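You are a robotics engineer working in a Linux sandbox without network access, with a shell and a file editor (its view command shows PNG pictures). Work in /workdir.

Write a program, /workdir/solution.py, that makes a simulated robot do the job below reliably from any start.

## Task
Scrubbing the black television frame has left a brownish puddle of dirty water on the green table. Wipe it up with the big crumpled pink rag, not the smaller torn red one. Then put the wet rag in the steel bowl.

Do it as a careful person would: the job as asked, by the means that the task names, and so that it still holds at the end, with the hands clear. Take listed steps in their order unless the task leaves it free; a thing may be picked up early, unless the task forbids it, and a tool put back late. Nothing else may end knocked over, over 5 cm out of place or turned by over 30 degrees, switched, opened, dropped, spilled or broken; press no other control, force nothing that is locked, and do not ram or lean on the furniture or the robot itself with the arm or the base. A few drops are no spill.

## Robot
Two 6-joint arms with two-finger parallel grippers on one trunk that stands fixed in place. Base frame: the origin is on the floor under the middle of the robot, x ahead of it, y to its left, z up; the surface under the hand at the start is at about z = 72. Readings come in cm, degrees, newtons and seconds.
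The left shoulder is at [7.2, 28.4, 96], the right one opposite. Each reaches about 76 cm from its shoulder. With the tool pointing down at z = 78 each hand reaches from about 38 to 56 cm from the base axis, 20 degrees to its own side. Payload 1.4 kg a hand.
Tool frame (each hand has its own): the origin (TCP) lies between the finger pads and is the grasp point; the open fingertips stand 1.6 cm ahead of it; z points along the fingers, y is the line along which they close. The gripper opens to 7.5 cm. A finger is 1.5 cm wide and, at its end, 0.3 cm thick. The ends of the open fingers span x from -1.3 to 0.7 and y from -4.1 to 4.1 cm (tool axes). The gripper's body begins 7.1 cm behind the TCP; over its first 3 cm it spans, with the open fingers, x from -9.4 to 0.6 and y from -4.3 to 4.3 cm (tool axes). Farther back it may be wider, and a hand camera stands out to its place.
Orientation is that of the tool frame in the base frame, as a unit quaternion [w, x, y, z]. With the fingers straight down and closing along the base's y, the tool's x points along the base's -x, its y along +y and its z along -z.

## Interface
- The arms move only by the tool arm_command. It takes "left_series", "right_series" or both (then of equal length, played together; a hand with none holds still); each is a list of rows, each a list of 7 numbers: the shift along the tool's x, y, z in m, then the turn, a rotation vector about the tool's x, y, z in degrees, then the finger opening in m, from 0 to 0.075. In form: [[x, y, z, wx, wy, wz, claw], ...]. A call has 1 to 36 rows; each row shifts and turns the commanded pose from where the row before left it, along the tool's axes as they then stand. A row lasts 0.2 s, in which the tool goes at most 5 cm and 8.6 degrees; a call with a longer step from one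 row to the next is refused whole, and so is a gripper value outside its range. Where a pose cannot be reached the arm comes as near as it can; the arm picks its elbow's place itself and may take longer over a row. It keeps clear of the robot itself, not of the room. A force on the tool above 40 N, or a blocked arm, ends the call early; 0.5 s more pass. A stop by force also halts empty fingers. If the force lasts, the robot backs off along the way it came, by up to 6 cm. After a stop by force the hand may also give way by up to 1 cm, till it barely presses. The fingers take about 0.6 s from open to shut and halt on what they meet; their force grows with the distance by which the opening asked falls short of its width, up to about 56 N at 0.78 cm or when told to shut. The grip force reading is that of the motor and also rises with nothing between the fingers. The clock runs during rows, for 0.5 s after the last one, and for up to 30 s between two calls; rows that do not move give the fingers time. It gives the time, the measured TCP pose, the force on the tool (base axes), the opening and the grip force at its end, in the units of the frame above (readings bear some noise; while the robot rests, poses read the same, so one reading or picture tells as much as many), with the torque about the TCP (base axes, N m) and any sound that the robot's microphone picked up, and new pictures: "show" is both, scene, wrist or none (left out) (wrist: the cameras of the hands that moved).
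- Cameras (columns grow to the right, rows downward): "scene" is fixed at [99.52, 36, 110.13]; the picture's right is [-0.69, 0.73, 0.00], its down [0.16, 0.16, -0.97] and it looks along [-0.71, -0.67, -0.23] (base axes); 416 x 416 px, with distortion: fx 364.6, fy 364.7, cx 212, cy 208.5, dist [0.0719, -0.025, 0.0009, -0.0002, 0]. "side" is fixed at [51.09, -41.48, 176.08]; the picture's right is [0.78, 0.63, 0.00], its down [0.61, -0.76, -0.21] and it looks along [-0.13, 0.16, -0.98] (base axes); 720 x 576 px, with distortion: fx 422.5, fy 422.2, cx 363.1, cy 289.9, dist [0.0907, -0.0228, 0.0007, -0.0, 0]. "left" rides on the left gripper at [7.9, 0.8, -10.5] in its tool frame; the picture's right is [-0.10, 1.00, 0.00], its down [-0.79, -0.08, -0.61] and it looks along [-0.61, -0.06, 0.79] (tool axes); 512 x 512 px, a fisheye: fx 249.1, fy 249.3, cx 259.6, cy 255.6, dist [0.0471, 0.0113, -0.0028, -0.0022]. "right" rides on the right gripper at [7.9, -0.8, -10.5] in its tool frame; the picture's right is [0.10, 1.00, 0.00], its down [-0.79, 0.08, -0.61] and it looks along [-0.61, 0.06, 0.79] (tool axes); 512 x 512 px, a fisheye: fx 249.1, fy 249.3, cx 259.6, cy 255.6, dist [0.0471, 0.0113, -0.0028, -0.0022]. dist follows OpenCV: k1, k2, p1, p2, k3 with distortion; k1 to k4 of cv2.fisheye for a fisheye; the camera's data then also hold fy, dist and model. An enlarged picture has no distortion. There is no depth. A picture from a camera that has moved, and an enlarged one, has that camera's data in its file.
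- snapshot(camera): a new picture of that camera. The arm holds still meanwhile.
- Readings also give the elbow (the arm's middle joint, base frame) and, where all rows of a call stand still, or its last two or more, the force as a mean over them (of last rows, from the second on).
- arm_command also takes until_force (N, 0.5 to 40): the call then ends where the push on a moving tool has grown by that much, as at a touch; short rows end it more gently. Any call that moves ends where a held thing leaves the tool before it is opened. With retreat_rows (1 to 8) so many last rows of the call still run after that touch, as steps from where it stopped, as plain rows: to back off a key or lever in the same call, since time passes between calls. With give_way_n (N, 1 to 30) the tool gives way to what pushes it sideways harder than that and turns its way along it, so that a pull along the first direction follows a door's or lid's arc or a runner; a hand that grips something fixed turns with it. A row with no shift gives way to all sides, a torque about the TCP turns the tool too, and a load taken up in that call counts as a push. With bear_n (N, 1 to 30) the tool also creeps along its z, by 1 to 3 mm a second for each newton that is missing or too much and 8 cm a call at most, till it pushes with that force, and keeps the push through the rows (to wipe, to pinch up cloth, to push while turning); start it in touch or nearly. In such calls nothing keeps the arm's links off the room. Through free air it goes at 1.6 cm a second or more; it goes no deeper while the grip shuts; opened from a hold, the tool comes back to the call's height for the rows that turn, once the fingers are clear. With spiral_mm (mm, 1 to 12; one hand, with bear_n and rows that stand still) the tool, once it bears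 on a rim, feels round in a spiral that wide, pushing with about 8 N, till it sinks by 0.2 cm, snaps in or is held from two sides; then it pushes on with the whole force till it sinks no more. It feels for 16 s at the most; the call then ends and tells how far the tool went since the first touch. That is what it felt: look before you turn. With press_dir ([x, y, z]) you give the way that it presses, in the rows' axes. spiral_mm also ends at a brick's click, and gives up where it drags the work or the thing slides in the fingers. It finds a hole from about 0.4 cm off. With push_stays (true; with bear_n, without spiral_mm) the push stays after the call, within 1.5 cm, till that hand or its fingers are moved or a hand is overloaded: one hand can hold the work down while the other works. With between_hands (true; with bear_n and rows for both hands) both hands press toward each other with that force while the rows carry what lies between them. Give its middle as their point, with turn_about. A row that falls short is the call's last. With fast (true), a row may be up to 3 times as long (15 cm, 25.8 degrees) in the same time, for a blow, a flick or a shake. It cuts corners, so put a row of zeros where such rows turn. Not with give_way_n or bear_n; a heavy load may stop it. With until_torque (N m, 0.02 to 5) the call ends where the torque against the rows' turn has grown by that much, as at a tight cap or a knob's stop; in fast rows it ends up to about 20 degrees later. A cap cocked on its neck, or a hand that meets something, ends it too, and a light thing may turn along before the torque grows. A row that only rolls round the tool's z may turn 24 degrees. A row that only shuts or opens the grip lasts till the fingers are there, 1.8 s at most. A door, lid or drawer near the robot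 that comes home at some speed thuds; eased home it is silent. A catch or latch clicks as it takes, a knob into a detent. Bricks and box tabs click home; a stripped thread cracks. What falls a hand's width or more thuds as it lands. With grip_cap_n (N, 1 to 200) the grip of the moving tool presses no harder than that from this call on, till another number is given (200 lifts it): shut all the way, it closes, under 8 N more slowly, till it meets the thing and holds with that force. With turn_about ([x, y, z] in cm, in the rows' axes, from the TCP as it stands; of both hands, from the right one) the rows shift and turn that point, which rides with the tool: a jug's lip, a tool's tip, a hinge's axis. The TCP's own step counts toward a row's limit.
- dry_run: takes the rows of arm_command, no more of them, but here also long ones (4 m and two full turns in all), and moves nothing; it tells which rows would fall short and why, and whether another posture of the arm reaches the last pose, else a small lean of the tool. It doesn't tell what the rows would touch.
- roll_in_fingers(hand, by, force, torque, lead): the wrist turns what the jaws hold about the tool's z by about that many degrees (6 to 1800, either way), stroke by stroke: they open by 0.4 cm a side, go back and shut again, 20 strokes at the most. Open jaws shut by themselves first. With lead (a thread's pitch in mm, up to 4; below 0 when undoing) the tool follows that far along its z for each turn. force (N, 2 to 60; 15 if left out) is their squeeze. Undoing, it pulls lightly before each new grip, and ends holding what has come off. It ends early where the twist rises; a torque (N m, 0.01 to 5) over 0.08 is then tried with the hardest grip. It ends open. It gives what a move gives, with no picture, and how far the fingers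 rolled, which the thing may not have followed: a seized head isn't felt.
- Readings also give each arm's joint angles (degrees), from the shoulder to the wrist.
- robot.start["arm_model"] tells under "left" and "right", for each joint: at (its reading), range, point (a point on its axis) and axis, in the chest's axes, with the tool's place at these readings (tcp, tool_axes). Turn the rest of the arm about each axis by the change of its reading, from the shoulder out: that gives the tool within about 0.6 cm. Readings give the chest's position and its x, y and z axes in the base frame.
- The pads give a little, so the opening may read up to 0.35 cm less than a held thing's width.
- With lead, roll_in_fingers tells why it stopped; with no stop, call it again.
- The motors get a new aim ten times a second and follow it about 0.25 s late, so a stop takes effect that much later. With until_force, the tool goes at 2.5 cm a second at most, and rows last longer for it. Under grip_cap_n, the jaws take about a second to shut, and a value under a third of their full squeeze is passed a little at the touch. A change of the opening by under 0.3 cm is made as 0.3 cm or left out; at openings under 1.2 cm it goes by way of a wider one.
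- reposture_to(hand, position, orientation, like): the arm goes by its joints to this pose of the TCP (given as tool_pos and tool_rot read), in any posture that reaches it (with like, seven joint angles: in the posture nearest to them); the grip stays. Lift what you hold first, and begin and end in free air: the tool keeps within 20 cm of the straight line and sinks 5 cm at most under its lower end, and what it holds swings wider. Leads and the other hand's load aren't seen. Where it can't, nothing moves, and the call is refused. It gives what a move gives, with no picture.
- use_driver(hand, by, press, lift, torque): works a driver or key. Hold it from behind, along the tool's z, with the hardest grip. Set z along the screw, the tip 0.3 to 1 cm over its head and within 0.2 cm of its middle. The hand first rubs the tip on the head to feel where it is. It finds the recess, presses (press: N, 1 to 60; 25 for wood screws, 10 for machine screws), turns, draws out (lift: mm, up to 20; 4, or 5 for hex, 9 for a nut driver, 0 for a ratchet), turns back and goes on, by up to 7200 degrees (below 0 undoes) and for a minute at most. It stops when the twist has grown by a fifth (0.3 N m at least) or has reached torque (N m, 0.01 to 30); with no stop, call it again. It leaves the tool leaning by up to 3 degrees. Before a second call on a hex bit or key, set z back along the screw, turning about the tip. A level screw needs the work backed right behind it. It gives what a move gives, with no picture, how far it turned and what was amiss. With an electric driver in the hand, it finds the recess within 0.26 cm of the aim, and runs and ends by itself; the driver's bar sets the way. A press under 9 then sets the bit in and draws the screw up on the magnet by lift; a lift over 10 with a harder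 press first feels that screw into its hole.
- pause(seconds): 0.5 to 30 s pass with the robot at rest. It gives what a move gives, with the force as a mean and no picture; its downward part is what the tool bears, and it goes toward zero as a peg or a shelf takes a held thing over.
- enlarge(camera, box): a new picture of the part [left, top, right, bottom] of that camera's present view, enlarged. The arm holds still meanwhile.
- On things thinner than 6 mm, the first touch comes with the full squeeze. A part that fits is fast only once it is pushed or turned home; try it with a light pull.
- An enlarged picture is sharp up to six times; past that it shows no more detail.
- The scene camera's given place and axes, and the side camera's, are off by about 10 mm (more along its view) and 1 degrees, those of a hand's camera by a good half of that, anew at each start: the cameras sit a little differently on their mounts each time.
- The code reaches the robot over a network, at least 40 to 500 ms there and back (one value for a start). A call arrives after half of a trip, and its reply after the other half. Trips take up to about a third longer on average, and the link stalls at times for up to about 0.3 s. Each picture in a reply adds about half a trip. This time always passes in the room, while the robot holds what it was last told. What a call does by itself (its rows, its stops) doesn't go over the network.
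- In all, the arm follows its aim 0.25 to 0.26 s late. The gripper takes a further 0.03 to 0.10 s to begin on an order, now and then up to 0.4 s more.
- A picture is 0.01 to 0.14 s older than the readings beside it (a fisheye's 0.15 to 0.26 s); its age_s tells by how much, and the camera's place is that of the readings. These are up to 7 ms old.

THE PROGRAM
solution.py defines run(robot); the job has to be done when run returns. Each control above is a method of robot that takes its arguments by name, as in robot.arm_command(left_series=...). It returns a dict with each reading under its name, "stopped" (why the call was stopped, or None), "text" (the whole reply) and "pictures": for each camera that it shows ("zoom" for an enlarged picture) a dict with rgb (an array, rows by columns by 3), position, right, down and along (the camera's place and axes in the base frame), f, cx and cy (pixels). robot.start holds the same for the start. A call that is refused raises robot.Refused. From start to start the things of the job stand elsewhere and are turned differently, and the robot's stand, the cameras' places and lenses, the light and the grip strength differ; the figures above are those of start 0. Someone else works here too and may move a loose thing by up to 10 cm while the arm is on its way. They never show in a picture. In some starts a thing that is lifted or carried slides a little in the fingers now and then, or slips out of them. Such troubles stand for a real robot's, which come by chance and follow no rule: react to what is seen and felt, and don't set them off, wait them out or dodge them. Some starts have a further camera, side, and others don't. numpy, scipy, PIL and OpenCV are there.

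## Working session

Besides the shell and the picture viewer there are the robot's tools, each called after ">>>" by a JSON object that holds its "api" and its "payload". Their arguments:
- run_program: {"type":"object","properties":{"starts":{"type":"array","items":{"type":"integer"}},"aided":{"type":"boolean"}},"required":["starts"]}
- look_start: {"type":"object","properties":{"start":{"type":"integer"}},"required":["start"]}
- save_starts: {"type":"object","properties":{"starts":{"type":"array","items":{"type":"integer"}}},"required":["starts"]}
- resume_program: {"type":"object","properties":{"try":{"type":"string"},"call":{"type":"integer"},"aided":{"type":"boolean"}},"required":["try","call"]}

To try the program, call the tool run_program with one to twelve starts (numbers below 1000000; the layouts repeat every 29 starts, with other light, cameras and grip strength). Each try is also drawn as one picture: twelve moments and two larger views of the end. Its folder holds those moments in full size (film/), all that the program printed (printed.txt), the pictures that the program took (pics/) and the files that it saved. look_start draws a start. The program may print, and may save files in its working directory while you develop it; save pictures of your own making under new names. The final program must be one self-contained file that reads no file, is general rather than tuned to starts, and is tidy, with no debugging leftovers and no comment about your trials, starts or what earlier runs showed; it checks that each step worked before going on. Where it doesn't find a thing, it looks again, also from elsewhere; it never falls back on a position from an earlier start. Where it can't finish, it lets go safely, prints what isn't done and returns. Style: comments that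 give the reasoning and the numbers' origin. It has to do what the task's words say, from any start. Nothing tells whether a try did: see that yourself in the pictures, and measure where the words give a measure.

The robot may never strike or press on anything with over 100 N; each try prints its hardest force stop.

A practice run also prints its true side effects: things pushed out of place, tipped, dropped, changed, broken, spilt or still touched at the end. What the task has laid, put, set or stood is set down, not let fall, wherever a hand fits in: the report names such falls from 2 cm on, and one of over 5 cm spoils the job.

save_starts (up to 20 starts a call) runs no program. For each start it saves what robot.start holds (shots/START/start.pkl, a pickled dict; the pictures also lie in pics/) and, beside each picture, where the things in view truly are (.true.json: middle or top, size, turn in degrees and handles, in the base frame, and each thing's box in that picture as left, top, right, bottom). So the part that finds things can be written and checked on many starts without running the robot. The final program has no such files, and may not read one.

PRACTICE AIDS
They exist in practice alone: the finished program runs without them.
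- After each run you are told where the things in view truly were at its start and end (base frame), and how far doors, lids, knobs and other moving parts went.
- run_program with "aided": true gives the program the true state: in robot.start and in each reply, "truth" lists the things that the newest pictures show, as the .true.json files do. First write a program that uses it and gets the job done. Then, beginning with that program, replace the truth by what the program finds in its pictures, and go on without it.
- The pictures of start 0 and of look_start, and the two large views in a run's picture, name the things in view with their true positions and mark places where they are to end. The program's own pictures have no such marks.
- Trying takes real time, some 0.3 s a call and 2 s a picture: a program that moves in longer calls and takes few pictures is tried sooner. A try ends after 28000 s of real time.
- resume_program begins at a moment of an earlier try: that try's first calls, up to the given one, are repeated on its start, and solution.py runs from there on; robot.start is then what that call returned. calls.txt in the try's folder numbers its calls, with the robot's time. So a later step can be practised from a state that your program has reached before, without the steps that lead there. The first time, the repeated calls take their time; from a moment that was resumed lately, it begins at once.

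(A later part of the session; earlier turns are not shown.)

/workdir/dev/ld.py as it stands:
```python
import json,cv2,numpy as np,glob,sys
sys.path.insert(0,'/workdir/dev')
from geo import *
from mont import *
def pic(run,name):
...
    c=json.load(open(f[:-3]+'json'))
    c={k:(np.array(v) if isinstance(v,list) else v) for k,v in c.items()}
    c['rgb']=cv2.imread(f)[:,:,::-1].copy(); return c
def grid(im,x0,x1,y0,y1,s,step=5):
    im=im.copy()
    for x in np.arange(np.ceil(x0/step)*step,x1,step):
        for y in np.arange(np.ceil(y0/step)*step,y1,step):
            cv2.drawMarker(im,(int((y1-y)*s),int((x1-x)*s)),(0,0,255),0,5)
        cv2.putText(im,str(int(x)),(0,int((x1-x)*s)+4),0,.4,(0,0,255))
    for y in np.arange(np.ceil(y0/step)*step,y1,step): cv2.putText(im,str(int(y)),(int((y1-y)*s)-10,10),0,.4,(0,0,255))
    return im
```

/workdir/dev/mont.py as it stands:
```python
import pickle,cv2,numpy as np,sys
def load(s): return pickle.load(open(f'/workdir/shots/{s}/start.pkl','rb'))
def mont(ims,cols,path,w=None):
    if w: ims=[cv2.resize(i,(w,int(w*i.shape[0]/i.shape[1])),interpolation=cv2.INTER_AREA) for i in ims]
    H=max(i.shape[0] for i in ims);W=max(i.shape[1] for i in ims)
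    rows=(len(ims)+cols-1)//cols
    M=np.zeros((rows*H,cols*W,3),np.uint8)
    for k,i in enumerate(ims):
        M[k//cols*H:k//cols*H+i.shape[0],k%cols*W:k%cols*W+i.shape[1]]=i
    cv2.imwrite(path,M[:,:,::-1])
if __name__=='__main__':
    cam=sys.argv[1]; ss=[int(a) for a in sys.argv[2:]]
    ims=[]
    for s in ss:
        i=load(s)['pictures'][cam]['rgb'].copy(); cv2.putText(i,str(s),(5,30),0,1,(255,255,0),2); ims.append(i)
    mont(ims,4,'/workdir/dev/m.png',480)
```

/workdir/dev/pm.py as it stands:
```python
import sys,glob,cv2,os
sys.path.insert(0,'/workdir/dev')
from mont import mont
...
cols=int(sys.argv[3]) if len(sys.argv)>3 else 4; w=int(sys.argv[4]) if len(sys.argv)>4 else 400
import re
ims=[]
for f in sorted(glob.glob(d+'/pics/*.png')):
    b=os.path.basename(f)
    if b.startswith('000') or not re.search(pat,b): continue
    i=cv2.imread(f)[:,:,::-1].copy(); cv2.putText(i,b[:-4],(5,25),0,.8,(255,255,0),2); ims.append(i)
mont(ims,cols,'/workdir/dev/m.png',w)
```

View /workdir/dev/m.png

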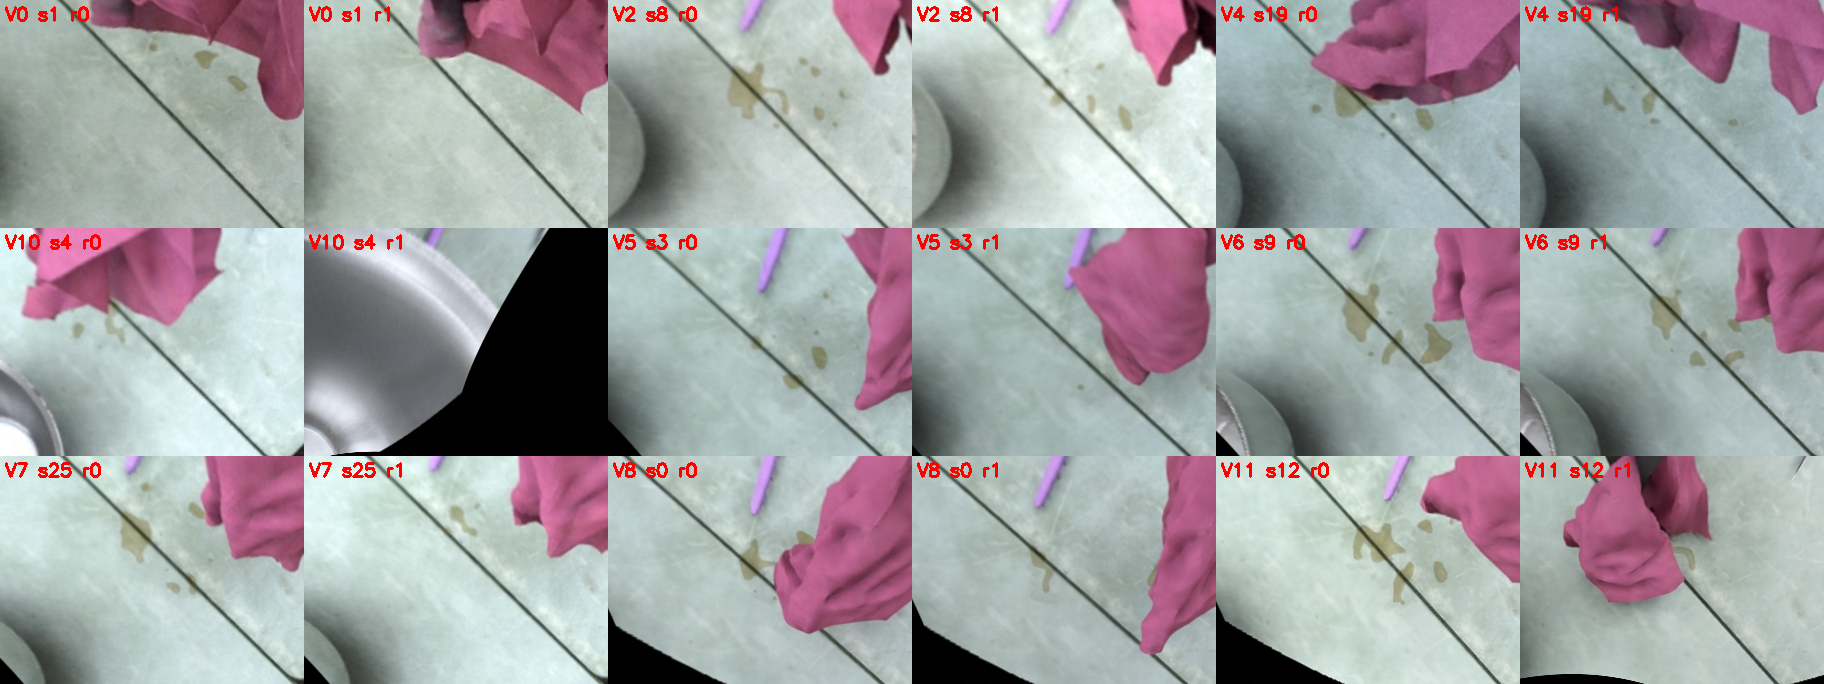

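```bash
cd /workdir; python3 dev/pm.py 008_start1 '0(06|09|12|15|16|18|19|22|23|25|27|29|30|31|32|35|36)' 6 310; grep -v "^    " runs/008_start1/log.txt | sed -n '9,30p' | cut -c1-150;  echo; grep -v "^    " runs/008_start4/log.txt | sed -n '11,19p' | cut -c1-150; grep -h TEXT runs/008*/log.txt | sort | uniq -c | cut -c1-420
```

```text
go         t=20.8 cmd=[ 48.1 -36.2  95. ] meas=[ 48.27 -36.49  94.64] dR=[-0.2  0.1 -0.6] F=[6.8, -0.9, 1.0] w=0.58 g=8.4 stop=
go         t=24.0 cmd=[ 49.1 -24.2  76. ] meas=[ 49.51 -24.29  76.74] dR=[ 0.4 -0.7  0. ] F=[0.3, -0.1, 2.0] w=0.58 g=8.1 stop=
go         t=36.2 cmd=[ 51.6 -24.2  73. ] meas=[ 51.48 -24.89  73.83] dR=[-0.4 -0.1 -0. ] F=[-6.3, -0.7, 3.6] w=0.58 g=7.8 stop=
go         t=39.3 cmd=[ 48.1 -36.2  95. ] meas=[ 48.31 -36.14  94.48] dR=[ 0.1  0.8 -0.2] F=[7.3, -0.9, 1.7] w=0.58 g=7.6 stop=
go         t=43.1 cmd=[ 49.1 -24.2  76. ] meas=[ 49.58 -24.2   76.77] dR=[ 0.4 -0.7  0.2] F=[-0.1, -0.4, 2.1] w=0.54 g=7.7 stop=
go         t=55.4 cmd=[ 51.6 -24.2  73. ] meas=[ 51.63 -25.02  74.06] dR=[-0.7  0.1 -0.1] F=[-6.8, -2.6, 4.7] w=0.58 g=8.1 stop=
go         t=58.5 cmd=[ 48.1 -36.2  95. ] meas=[ 48.1  -35.94  94.66] dR=[ 0.5  0.8 -0.2] F=[7.6, -0.2, 1.3] w=0.54 g=7.3 stop=
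go         t=60.6 cmd=[ 48.1 -36.2 100. ] meas=[ 48.02 -36.08  99.64] dR=[-0.1  1.  -0.1] F=[9.7, -2.1, 3.8] w=0.54 g=7.2 stop=
go         t=64.0 cmd=[ 42.1   2.1 103. ] meas=[ 42.39   1.85 103.41] dR=[ 0.3 -0.2 -0.1] F=[-8.1, -6.1, -5.9] w=0.54 g=7.6 stop=
BOWL [42.1, 2.1, 76.5]
go         t=66.8 cmd=[42.1  2.1 90. ] meas=[42.35  2.11 90.59] dR=[ 0.3 -0.5 -0. ] F=[-1.1, -1.6, 1.1] w=0.54 g=7.4 stop=
BOWL [42.1, 2.1, 76.5]
go         t=68.3 cmd=[42.1  2.1 84. ] meas=[42.19  1.95 84.35] dR=[-0.  -0.2 -0. ] F=[-2.0, -2.3, 0.5] w=0.54 g=8.0 stop=
BOWL [42.1, 2.1, 76.5]
go         t=69.8 cmd=[42.1  2.1 78. ] meas=[42.26  2.11 78.63] dR=[ 0.1 -0.3  0.1] F=[-10.1, -9.2, 0.8] w=0.54 g=7.8 stop=
BOWL [42.1, 2.1, 76.5]
still      t=72.1 cmd=[42.1  2.1 78. ] meas=[42.22  2.21 78.7 ] dR=[ 0.2 -0.4  0.2] F=[0.6, 0.6, 0.0] w=5.0 g=0.1 stop=
go         t=74.3 cmd=[42.1  2.1 94. ] meas=[42.48  2.17 93.41] dR=[-0.5  0.5  0. ] F=[6.9, 5.6, 1.5] w=5.0 g=0.1 stop=

go         t=31.1 cmd=[ 49.6 -10.2  73. ] meas=[ 51.66 -10.62  74.2 ] dR=[-0.3 -3.5 -0.7] F=[7.0, 1.7, 3.0] w=0.22 g=51.3 stop=
go         t=34.1 cmd=[ 51.6 -32.6  95. ] meas=[ 50.32 -19.18  94.5 ] dR=[ 0.7  1.2 -0.4] F=[-0.4, 1.3, -0.1] w=0.22 g=51.5 stop=stopped in row 12 (r
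go         t=36.7 cmd=[ 53.6 -25.6  76. ] meas=[ 51.87 -12.22  76.07] dR=[ 0.8  1.1 -0.2] F=[-9.8, -4.6, 1.7] w=0.22 g=51.1 stop=
go         t=47.4 cmd=[ 49.6 -10.2  73. ] meas=[50.45 -0.45 74.67] dR=[-1.7  0.9 -0.6] F=[-3.8, -3.2, 6.4] w=0.22 g=51.5 stop=
go         t=48.5 cmd=[ 51.6 -32.6  95. ] meas=[50.26 -0.16 76.21] dR=[-0.6  1.6 -0.5] F=[-0.5, -0.7, -1.1] w=0.22 g=51.3 stop=
go         t=50.0 cmd=[ 51.6 -32.6 100. ] meas=[5.029e+01 2.000e-02 8.115e+01] dR=[-0.1  2.5 -0.8] F=[10.0, 5.6, 0.1] w=0.22 g=51.0 stop=
go         t=51.8 cmd=[ 38.6  -3.7 103. ] meas=[44.5  13.8  84.12] dR=[ -0.3   2.  -15. ] F=[-2.0, -4.4, -0.3] w=0.22 g=51.3 stop=
BOWL [37.8, -3.3, 76.5]
go         t=53.0 cmd=[37.8 -3.3 90. ] meas=[44.27 14.02 82.74] dR=[  6.3  -8.1 -16. ] F=[-2.0, -2.2, 1.3] w=0.22 g=51.5 stop=
      1      TEXT ["right hand out of reach, approached as far as the arm can: row 1 (row 1: the arm can't take that pose from this posture; short by 1.0 cm and 1.0 degrees)", 'stops so far: 1, the hardest at 40 N']
      1      TEXT ["right hand out of reach, approached as far as the arm can: row 1 (row 1: the arm can't take that pose from this posture; short by 1.4 cm and 1.0 degrees)", 'stops so far: 1, the hardest at 40 N']
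      1      TEXT ["right hand out of reach, approached as far as the arm can: row 11 (row 11: the arm can't take that pose from this posture; short by 0.8 cm and 0.0 degrees)", 'stops so far: 1, the hardest at 40 N']
      1      TEXT ["right hand out of reach, approached as far as the arm can: row 2 (row 2: the arm can't take that pose from this posture; short by 1.9 cm and 2.0 degrees)", 'stops so far: 1, the hardest at 40 N']
      1      TEXT ["right hand out of reach, approached as far as the arm can: row 2 (row 2: the arm can't take that pose from this posture; short by 2.1 cm and 0.0 degrees)", 'stops so far: 1, the hardest at 40 N']
      1      TEXT ["right hand out of reach, approached as far as the arm can: row 6 (row 6: the arm can't take that pose from this posture; short by 2.0 cm and 2.0 degrees)", 'stops so far: 1, the hardest at 40 N']
      1      TEXT ['stops so far: 1, the hardest at 40 N', 'stopped in row 12 (right hand): the force on the tool passed its limit at 40 N (the readings are from after the stop); the commanded pose is now the measured one']
      1      TEXT ['stops so far: 1, the hardest at 40 N', 'stopped in row 5 (right hand): the force on the tool passed its limit at 40 N (the readings are from after the stop); the commanded pose is now the measured one']
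      5      TEXT ['stops so far: 1, the hardest at 40 N']
      1      TEXT ['stops so far: 2, the hardest at 40 N', 'stopped in row 10 (right hand): the force on the tool passed its limit at 40 N (the readings are from after the stop); the commanded pose is now the measured one']
     21      TEXT ['stops so far: 2, the hardest at 40 N']
```

View /workdir/dev/m.png

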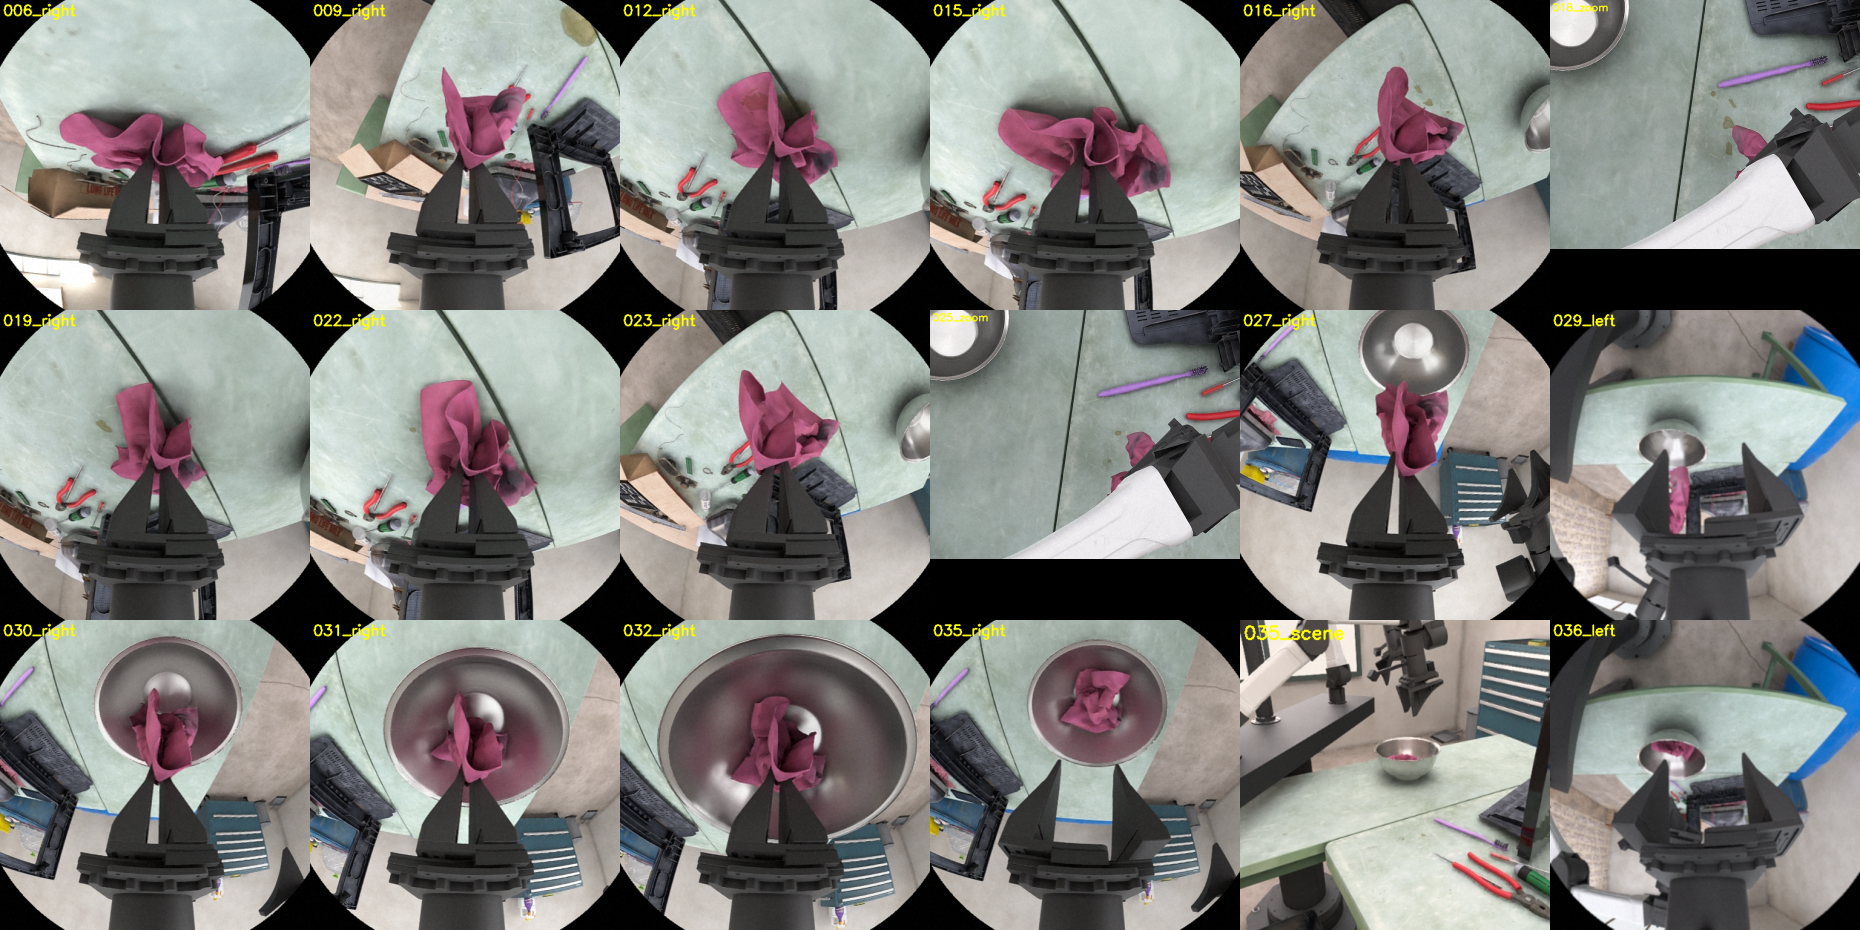

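```bash
cd /workdir; grep -v "^        " runs/008_start12/log.txt | grep -B2 -A1 "stopped in" | cut -c1-130 | grep -v TEXT; python3 - <<'E'
import sys; sys.path.insert(0,'dev')
from ld import *
ims=[]
for s in [10,28,5,1,8,19,4,3,0]:
    fs=sorted(glob.glob(f'runs/008_start{s}/pics/*right.png'))[2:4]
    for f in fs:
        i=cv2.imread(f)[120:340,20:492,::-1].copy(); cv2.putText(i,f's{s}',(5,20),0,.6,(255,0,0),2); ims.append(i)
mont(ims,4,'dev/m.png')
E
```

```text
still      t=44.6 cmd=[ 42.  -38.3  73.5] meas=[ 42.6  -38.38  74.74] dR=[ 0.2 -1.  -0. ] F=[-2.7, 0.4, 6.5] w=0.36 g=10.8 stop=
go         t=48.0 cmd=[ 42.  -30.3  73.5] meas=[ 43.15 -31.56  74.42] dR=[-2.4 -1.7 -0.5] F=[2.9, -2.6, 2.9] w=0.36 g=11.2 stop=
go         t=49.4 cmd=[ 41.  -50.3  88. ] meas=[ 41.84 -30.59  81.03] dR=[-0.6  1.2  0.1] F=[0.0, 1.0, -1.9] w=0.32 g=10.4 stop=st
go         t=50.7 cmd=[ 41.  -50.3  94. ] meas=[ 41.45 -30.48  86.36] dR=[-0.3  3.   0.3] F=[3.6, -1.0, -1.4] w=0.32 g=10.6 stop=
go         t=53.3 cmd=[ 30. -12.  97.] meas=[35.64 -8.37 88.78] dR=[ -1.5  -1.9 -20.4] F=[0.1, 0.4, 0.9] w=0.32 g=9.8 stop=stopped
BOWL [30.0, -12.0, 76.5]
```

View /workdir/dev/m.png

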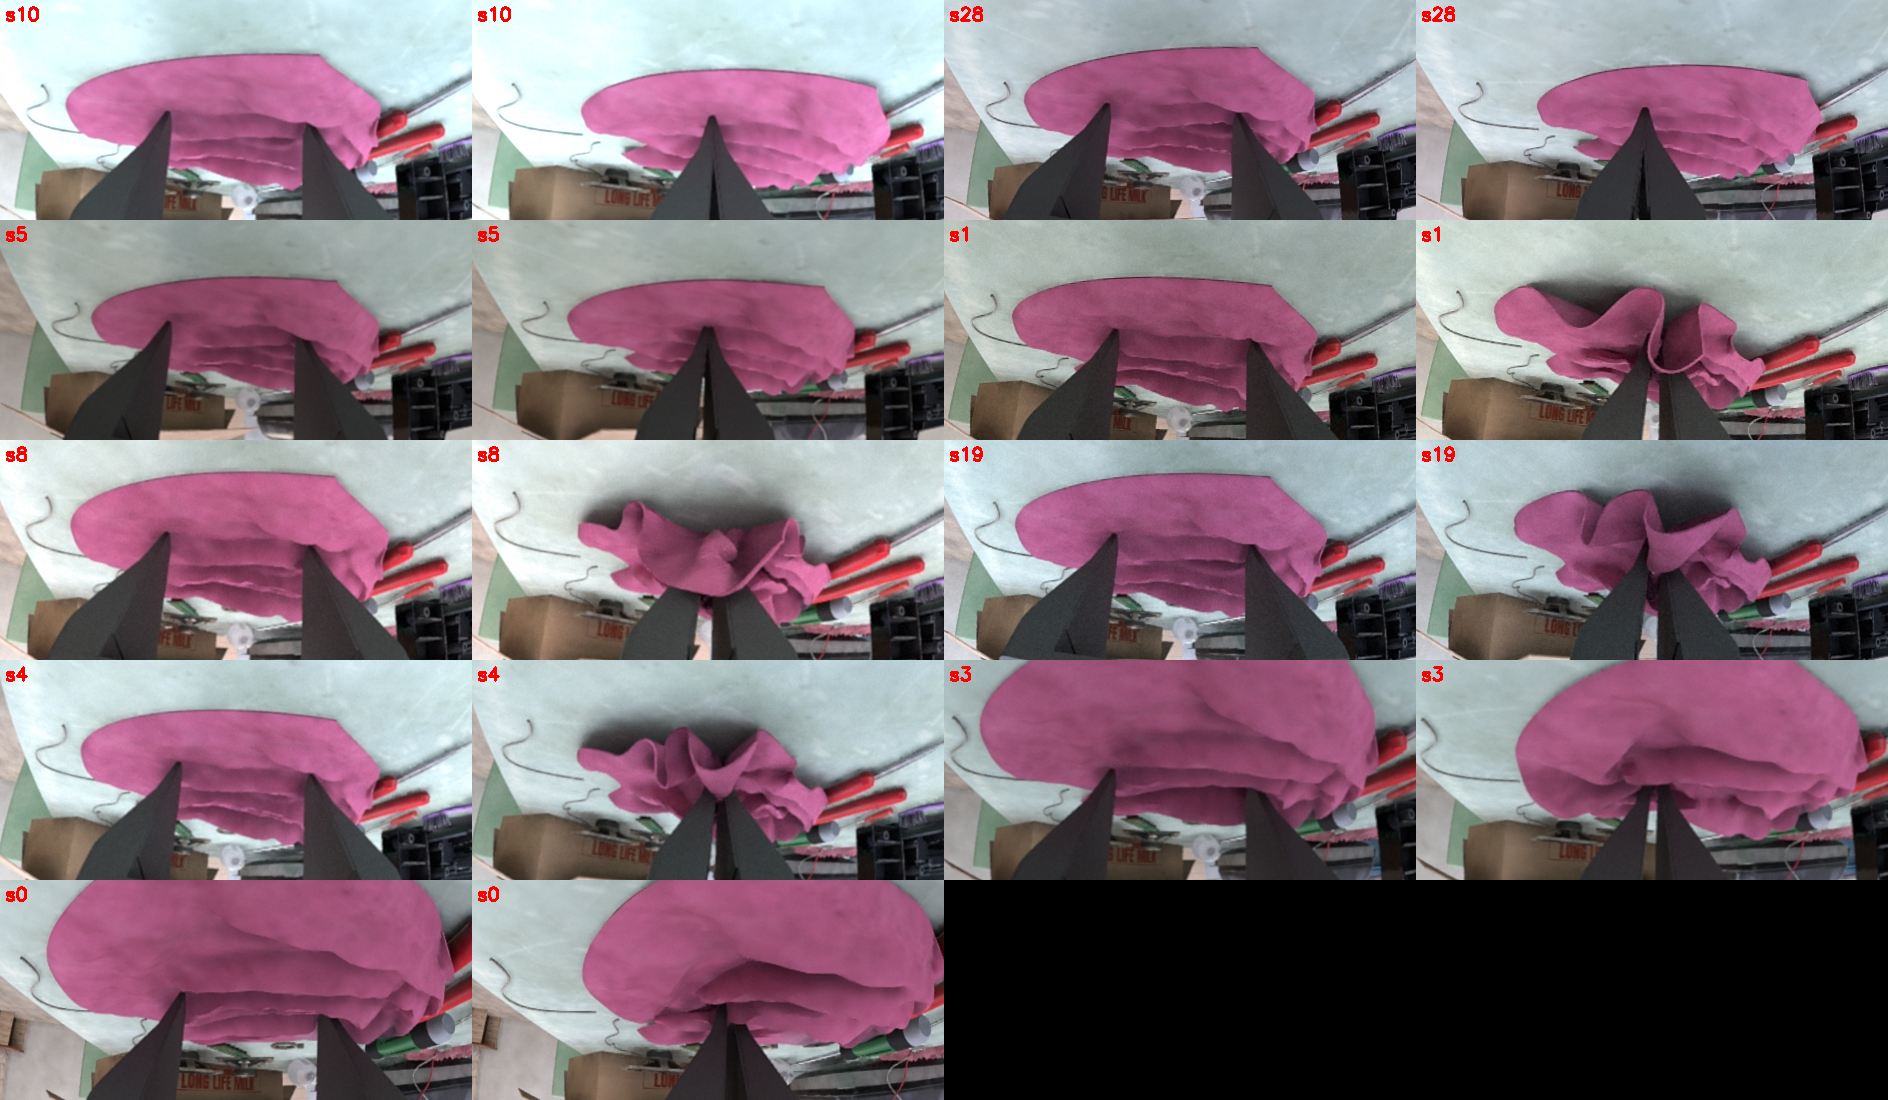

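```bash
cd /workdir; ls; ls dev; cat dev/geo.py; cat dev/exlib.py; cat dev/e6.py; cat dev/mont.py dev/ld.py dev/pm.py; ls runs
```

```text
dev
pics
runs
shots
solution.py
start0
e1.py
e2.py
e3.py
e4.py
e5.py
e6.py
exlib.py
geo.py
ld.py
m.png
m_scene.png
m_wrist.png
mk.sh
mont.py
pm.py
z.png
import numpy as np, cv2
from scipy.spatial.transform import Rotation as Rot
from scipy.optimize import least_squares
class Kin:
    def __init__(s,start,hand):
        m=start['arm_model'][hand]
        s.idx=[i for i,a in enumerate(m['axis']) if np.linalg.norm(a)>.5]
        s.at=np.array(m['at'])[s.idx]; s.rng=np.array(m['range'])[s.idx]
        C=np.array(start['chest axes']).T; c=np.array(start['chest position'])
        s.pt=np.array(m['point'])[s.idx]@C.T+c; s.ax=np.array(m['axis'])[s.idx]@C.T
        s.ax/=np.linalg.norm(s.ax,axis=1)[:,None]
        s.tcp=C@np.array(m['tcp'])+c; s.R=C@np.array(m['tool_axes']).T
    def fk(s,q):
        R=np.eye(3);t=np.zeros(3);P=[]
        for a,p,d in zip(s.ax,s.pt,np.radians(q-s.at)):
            P.append(R@p+t)
            r=cv2.Rodrigues(a*d)[0]
            t=R@(p-r@p)+t;R=R@r
        return R@s.tcp+t,R@s.R,np.array(P)
    def ik(s,p,R,q0=None):
        def f(q):
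            a,b,_=s.fk(q)
            return np.r_[a-p,20*cv2.Rodrigues(b@R.T)[0].ravel()]
        q0=s.at if q0 is None else q0
        r=least_squares(f,np.clip(q0,s.rng[:,0]+.1,s.rng[:,1]-.1),bounds=(s.rng[:,0],s.rng[:,1]))
        return r.x,np.linalg.norm(r.fun)
def orient(head,tilt=0,roll=0):
    D=np.diag([-1.,1,-1])
    return Rot.from_euler('z',head,degrees=True).as_matrix()@Rot.from_euler('y',-tilt,degrees=True).as_matrix()@D@Rot.from_euler('z',roll,degrees=True).as_matrix()
def project(c,P):
    d=np.asarray(P,float)-c['position']
    x,y,z=d@c['right'],d@c['down'],d@c['along']
    k=c.get('dist')
    if c.get('model')=='fisheye':
        r=np.hypot(x,y)+1e-9;t=np.arctan2(r,z)
        s=t*(1+k[0]*t**2+k[1]*t**4+k[2]*t**6+k[3]*t**8)/r
        u,v=x*s,y*s;ok=t<1.25
    else:
        ok=z>1;z=np.maximum(z,1e-3);u,v=x/z,y/z
        if k is not None:
            r2=u*u+v*v;ok&=r2<1.6;g=1+k[0]*r2+k[1]*r2**2+k[4]*r2**3
            u,v=u*g+2*k[2]*u*v+k[3]*(r2+2*u*u),v*g+k[2]*(r2+2*v*v)+2*k[3]*u*v
    return np.where(ok,c['cx']+c['f']*u,-1e3),np.where(ok,c['cy']+c.get('fy',c['f'])*v,-1e3)
def top(c,x0,x1,y0,y1,z=72,s=8):
    X,Y=np.meshgrid(np.arange(x1,x0,-1/s),np.arange(y1,y0,-1/s),indexing='ij')
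    u,v=project(c,np.dstack([X,Y,np.full_like(X,z)]))
    return cv2.remap(c['rgb'],u.astype('f4'),v.astype('f4'),cv2.INTER_LINEAR)
import pickle
LOG=[]
def print(*a): LOG.append(' '.join(map(str,a))); open('log.txt','w').write('\n'.join(LOG))
def quatR(q): return Rot.from_quat([q[1],q[2],q[3],q[0]]).as_matrix()
class A:
    def __init__(s,robot,hand,cmd=None):
        s.r=robot;s.h=hand;s.last=robot.start;s.n=0
        s.p,s.R=s.meas() if cmd is None else cmd
        s.claw=.075 if s.last[hand+'_width']>1.5 else 0
        s.base=np.array([6,-30 if hand=='right' else 30.])
    def meas(s): return np.array(s.last[s.h+'_tool_pos']),quatR(s.last[s.h+'_tool_rot'])
    def ori(s,p,tilt=0,roll=0):
        d=np.array(p[:2])-s.base
        return orient(np.degrees(np.arctan2(d[1],d[0])),tilt,roll)
    def rows(s,p0,R0,p,R,step,claw):
        w=Rot.from_matrix(R0.T@R).as_rotvec()
        n=max(1,int(np.ceil(max(np.linalg.norm(p-p0)/step,np.degrees(np.linalg.norm(w))/6))))
        out=[]
        for k in range(n):
            Rk=R0@Rot.from_rotvec(w*k/n).as_matrix()
            out.append([*map(float,Rk.T@(p-p0)/n/100),*map(float,np.degrees(w)/n),claw])
        return out
    def rep(s,tag):
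        p,R=s.meas();l=s.last;h=s.h
        print(f"{tag:10s} t={l['time_s']:.1f} cmd={np.round(s.p,2)} meas={p} dR={np.round(np.degrees(Rot.from_matrix(R@s.R.T).as_rotvec()),1)} F={l[h+'_force']} w={l[h+'_width']} g={l[h+'_gripper_force']} stop={(l['stopped'] or '')[:20]}")
        ex=[x for x in l['text'].split('\n') if not x.startswith(('left_','right_','time_s','chest','right joints','left joints'))]
        if ex: print('     TEXT',ex)
        if l.get('pictures') and 'truth' in l:
            for t in (l['truth'] if isinstance(l['truth'],list) else l['truth'].get('things',[])):
                if t['name'] in('pink rag','purple toothbrush'): print('       ',*[v for k,v in t.items() if k in('name','centre','top_z','own_corners','yaw','lies_open')])
    def go(s,p,R=None,step=3,claw=None,tag='go',**kw):
        if claw is not None: s.claw=claw
        pts=[np.array(x,float) for x in (p if np.ndim(p)==2 else [p])];R=s.R if R is None else R
        rows=[]
        for x in pts:
            rows+=s.rows(s.p,s.R,x,R,step,s.claw);s.p,s.R=x,R
        while rows:
            k=dict(kw)
            if len(rows)>36:k.pop('show',None)
            s.last=s.r.arm_command(**{s.h+'_series':rows[:36]},**k);rows=rows[36:]
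            if s.last['stopped']: break
        s.rep(tag);return s.last
    def still(s,n=3,claw=None,tag='still',**kw):
        if claw is not None: s.claw=claw
        s.last=s.r.arm_command(**{s.h+'_series':[[0,0,0,0,0,0,s.claw]]*n},**kw);s.rep(tag);return s.last
    def down(s): return [float(x) for x in s.R.T@[0,0,-1]]
    def snap(s,*cams):
        return [s.r.snapshot(camera=c) for c in cams]
def truth(st,name):
    t=st['truth']; t=t if isinstance(t,list) else t['things']
    for x in t:
        if x['name']==name: return x
VAR={(42,2):0,(32,-8):1,(43,-4):2,(41,-6):3,(40,-4):4,(38,-4):5,(32,-11):6,(31,-8):7,(33,-10):8,(35,-10):9,(39,-4):10,(30,-12):11}
def run(robot):
    st=robot.start
    rag=np.array(truth(st,'pink rag')['centre']); bowl=np.array(truth(st,'wash bowl')['centre'])
    v=VAR[min(VAR,key=lambda k:np.hypot(k[0]-bowl[0],k[1]-bowl[1]))]
    print('VARIANT',v)
    centre=v in(5,6,7,8,11)
    a=A(robot,'right'); b=A(robot,'left')
    c=rag[:2]+[-15,21.6]
    b.go(np.array([32,24,97]),orient(-40,25),step=4)
    u=(rag[:2]-a.base);u/=np.linalg.norm(u)
    g=rag[:2]-(1 if centre else 5)*u+[0,-1]
    p=np.r_[g-5*u,88];a.go(p,a.ori(p,30),step=4)
    p=np.r_[g,78];a.go(p,a.ori(p,33),step=3,show='wrist')
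    a.go(np.r_[g,72],step=1,show='wrist')
    a.still(2,claw=0,show='wrist')
    hi=88 if centre else 95
    p=np.r_[g-2*u,82];a.go(p,step=2)
    R=a.ori(c,12)
    a.go([[*(g-6*u),hi]],a.ori(g,25),step=2.5,show='wrist')
    def P(x,y,z): return [c[0]+x,c[1]+y,z]
    def circ(r,n,z,x0=-1): return [P(x0+r*np.cos(t),r*np.sin(t),z) for t in np.arange(0,n*2*np.pi+.1,np.pi/6)]
    def inspect():
        a.go([[*a.p[:2],hi],P(-2,-12,hi)],step=3.5,show='wrist')
        s=robot.start['pictures']['side'];U,V=project(s,np.r_[c,72]);h=min(110,U,V,719-U,575-V)
        robot.enlarge(camera='side',box=[int(U-h),int(V-h),int(U+h),int(V+h)])
    a.go(P(-2,-12,hi),R,step=3)
    for rep in range(2):
        if v in(0,5,8,11):
            a.go([P(-1,0,hi),P(-1,0,76)],step=3,show='wrist')
            if v==11:
                a.go(P(-1,0,73.5),step=1);a.still(30);a.go(P(-1,8,73.5),step=.6,show='wrist')
            else: a.go(circ(4 if v==8 else 2.5,2,71.5 if v==8 else 73),step=.8 if v!=8 else 1.1,show='wrist')
        elif v==9:
            a.go([P(-16,0,hi),P(-6,0,76)],step=3,show='wrist')
            a.go([P(-5,0,73),P(3,-1,73),P(-5,2,73),P(2,2,73),P(-5,-2,73),P(3,-3,73),P(-5,0,73)],step=1,show='wrist')
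        else:
            a.go([P(-2,-14,hi),P(0,-5,76)],step=3,show='wrist')
            z=75 if v in(2,7) else 73
            if v==4:
                a.go([P(0,-4,74),P(0,7,74)],step=1);a.still(30);a.go(P(0,13,74),step=1,show='wrist')
            elif v==10:
                a.go([P(1 if k%2 else -4,-4+1.8*k,z) for k in range(9)],step=1,show='wrist')
            else:
                a.go([P(0,-4,z)]+[P(x,8,z) if k%2==0 else P(x,-6,z) for k,x in enumerate([0,-1,1,-2]*(2 if v==3 else 1))],step=2.2 if v==3 else 1.1,show='wrist')
        inspect()
    def bw():
        t=truth(a.last,'wash bowl');print('BOWL',t and t['centre']);return np.array(t['centre'][:2]) if t else bowl[:2]
    B=bowl[:2];top=97 if centre else 103
    a.go([[*a.p[:2],top-3]],a.ori(c,25),step=3)
    a.go([[*B,top]],a.ori(B,28 if top>100 else 20),step=3,show='wrist');B=bw();a.snap('left')
    for z in (90,84,78):
        for k in range(3):
            a.go([[*B,z]],a.ori(B,{90:15,84:10,78:8}[z]),step=2,show='wrist');B2=bw()
            if np.linalg.norm(B2-B)<1.5: break
            B=B2;a.go([[*a.p[:2],93]],a.ori(B,15),step=3,show='wrist');B=bw();a.go([[*B,93]],step=3)
    a.still(1,claw=.05)
    a.go([[*a.p[:2],94]],a.ori(B,15),step=2.5,show='both')
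    a.snap('left')
import pickle,cv2,numpy as np,sys
def load(s): return pickle.load(open(f'/workdir/shots/{s}/start.pkl','rb'))
def mont(ims,cols,path,w=None):
    if w: ims=[cv2.resize(i,(w,int(w*i.shape[0]/i.shape[1])),interpolation=cv2.INTER_AREA) for i in ims]
    H=max(i.shape[0] for i in ims);W=max(i.shape[1] for i in ims)
    rows=(len(ims)+cols-1)//cols
    M=np.zeros((rows*H,cols*W,3),np.uint8)
    for k,i in enumerate(ims):
        M[k//cols*H:k//cols*H+i.shape[0],k%cols*W:k%cols*W+i.shape[1]]=i
    cv2.imwrite(path,M[:,:,::-1])
if __name__=='__main__':
    cam=sys.argv[1]; ss=[int(a) for a in sys.argv[2:]]
    ims=[]
    for s in ss:
        i=load(s)['pictures'][cam]['rgb'].copy(); cv2.putText(i,str(s),(5,30),0,1,(255,255,0),2); ims.append(i)
    mont(ims,4,'/workdir/dev/m.png',480)
import json,cv2,numpy as np,glob,sys
sys.path.insert(0,'/workdir/dev')
from geo import *
from mont import *
def pic(run,name):
    f=glob.glob(f'/workdir/runs/{run}/pics/{name}*.png')[0]
    c=json.load(open(f[:-3]+'json'))
    c={k:(np.array(v) if isinstance(v,list) else v) for k,v in c.items()}
    c['rgb']=cv2.imread(f)[:,:,::-1].copy(); return c
def grid(im,x0,x1,y0,y1,s,step=5):
    im=im.copy()
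    for x in np.arange(np.ceil(x0/step)*step,x1,step):
        for y in np.arange(np.ceil(y0/step)*step,y1,step):
            cv2.drawMarker(im,(int((y1-y)*s),int((x1-x)*s)),(0,0,255),0,5)
        cv2.putText(im,str(int(x)),(0,int((x1-x)*s)+4),0,.4,(0,0,255))
    for y in np.arange(np.ceil(y0/step)*step,y1,step): cv2.putText(im,str(int(y)),(int((y1-y)*s)-10,10),0,.4,(0,0,255))
    return im
import sys,glob,cv2,os
sys.path.insert(0,'/workdir/dev')
from mont import mont
d=glob.glob(f'/workdir/runs/{sys.argv[1]}')[0]; pat=sys.argv[2] if len(sys.argv)>2 else ''
cols=int(sys.argv[3]) if len(sys.argv)>3 else 4; w=int(sys.argv[4]) if len(sys.argv)>4 else 400
import re
ims=[]
for f in sorted(glob.glob(d+'/pics/*.png')):
    b=os.path.basename(f)
    if b.startswith('000') or not re.search(pat,b): continue
    i=cv2.imread(f)[:,:,::-1].copy(); cv2.putText(i,b[:-4],(5,25),0,.8,(255,255,0),2); ims.append(i)
mont(ims,cols,'/workdir/dev/m.png',w)
003_start1
004_start1
005_start1
006_start1
007_start29
007_start31
007_start36
007_start42
007_start43
007_start49
007_start51
007_start55
007_start72
007_start80
007_start81
007_start99
008_start0
008_start1
008_start10
008_start12
008_start19
008_start25
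008_start28
008_start3
008_start4
008_start5
008_start8
008_start9
```

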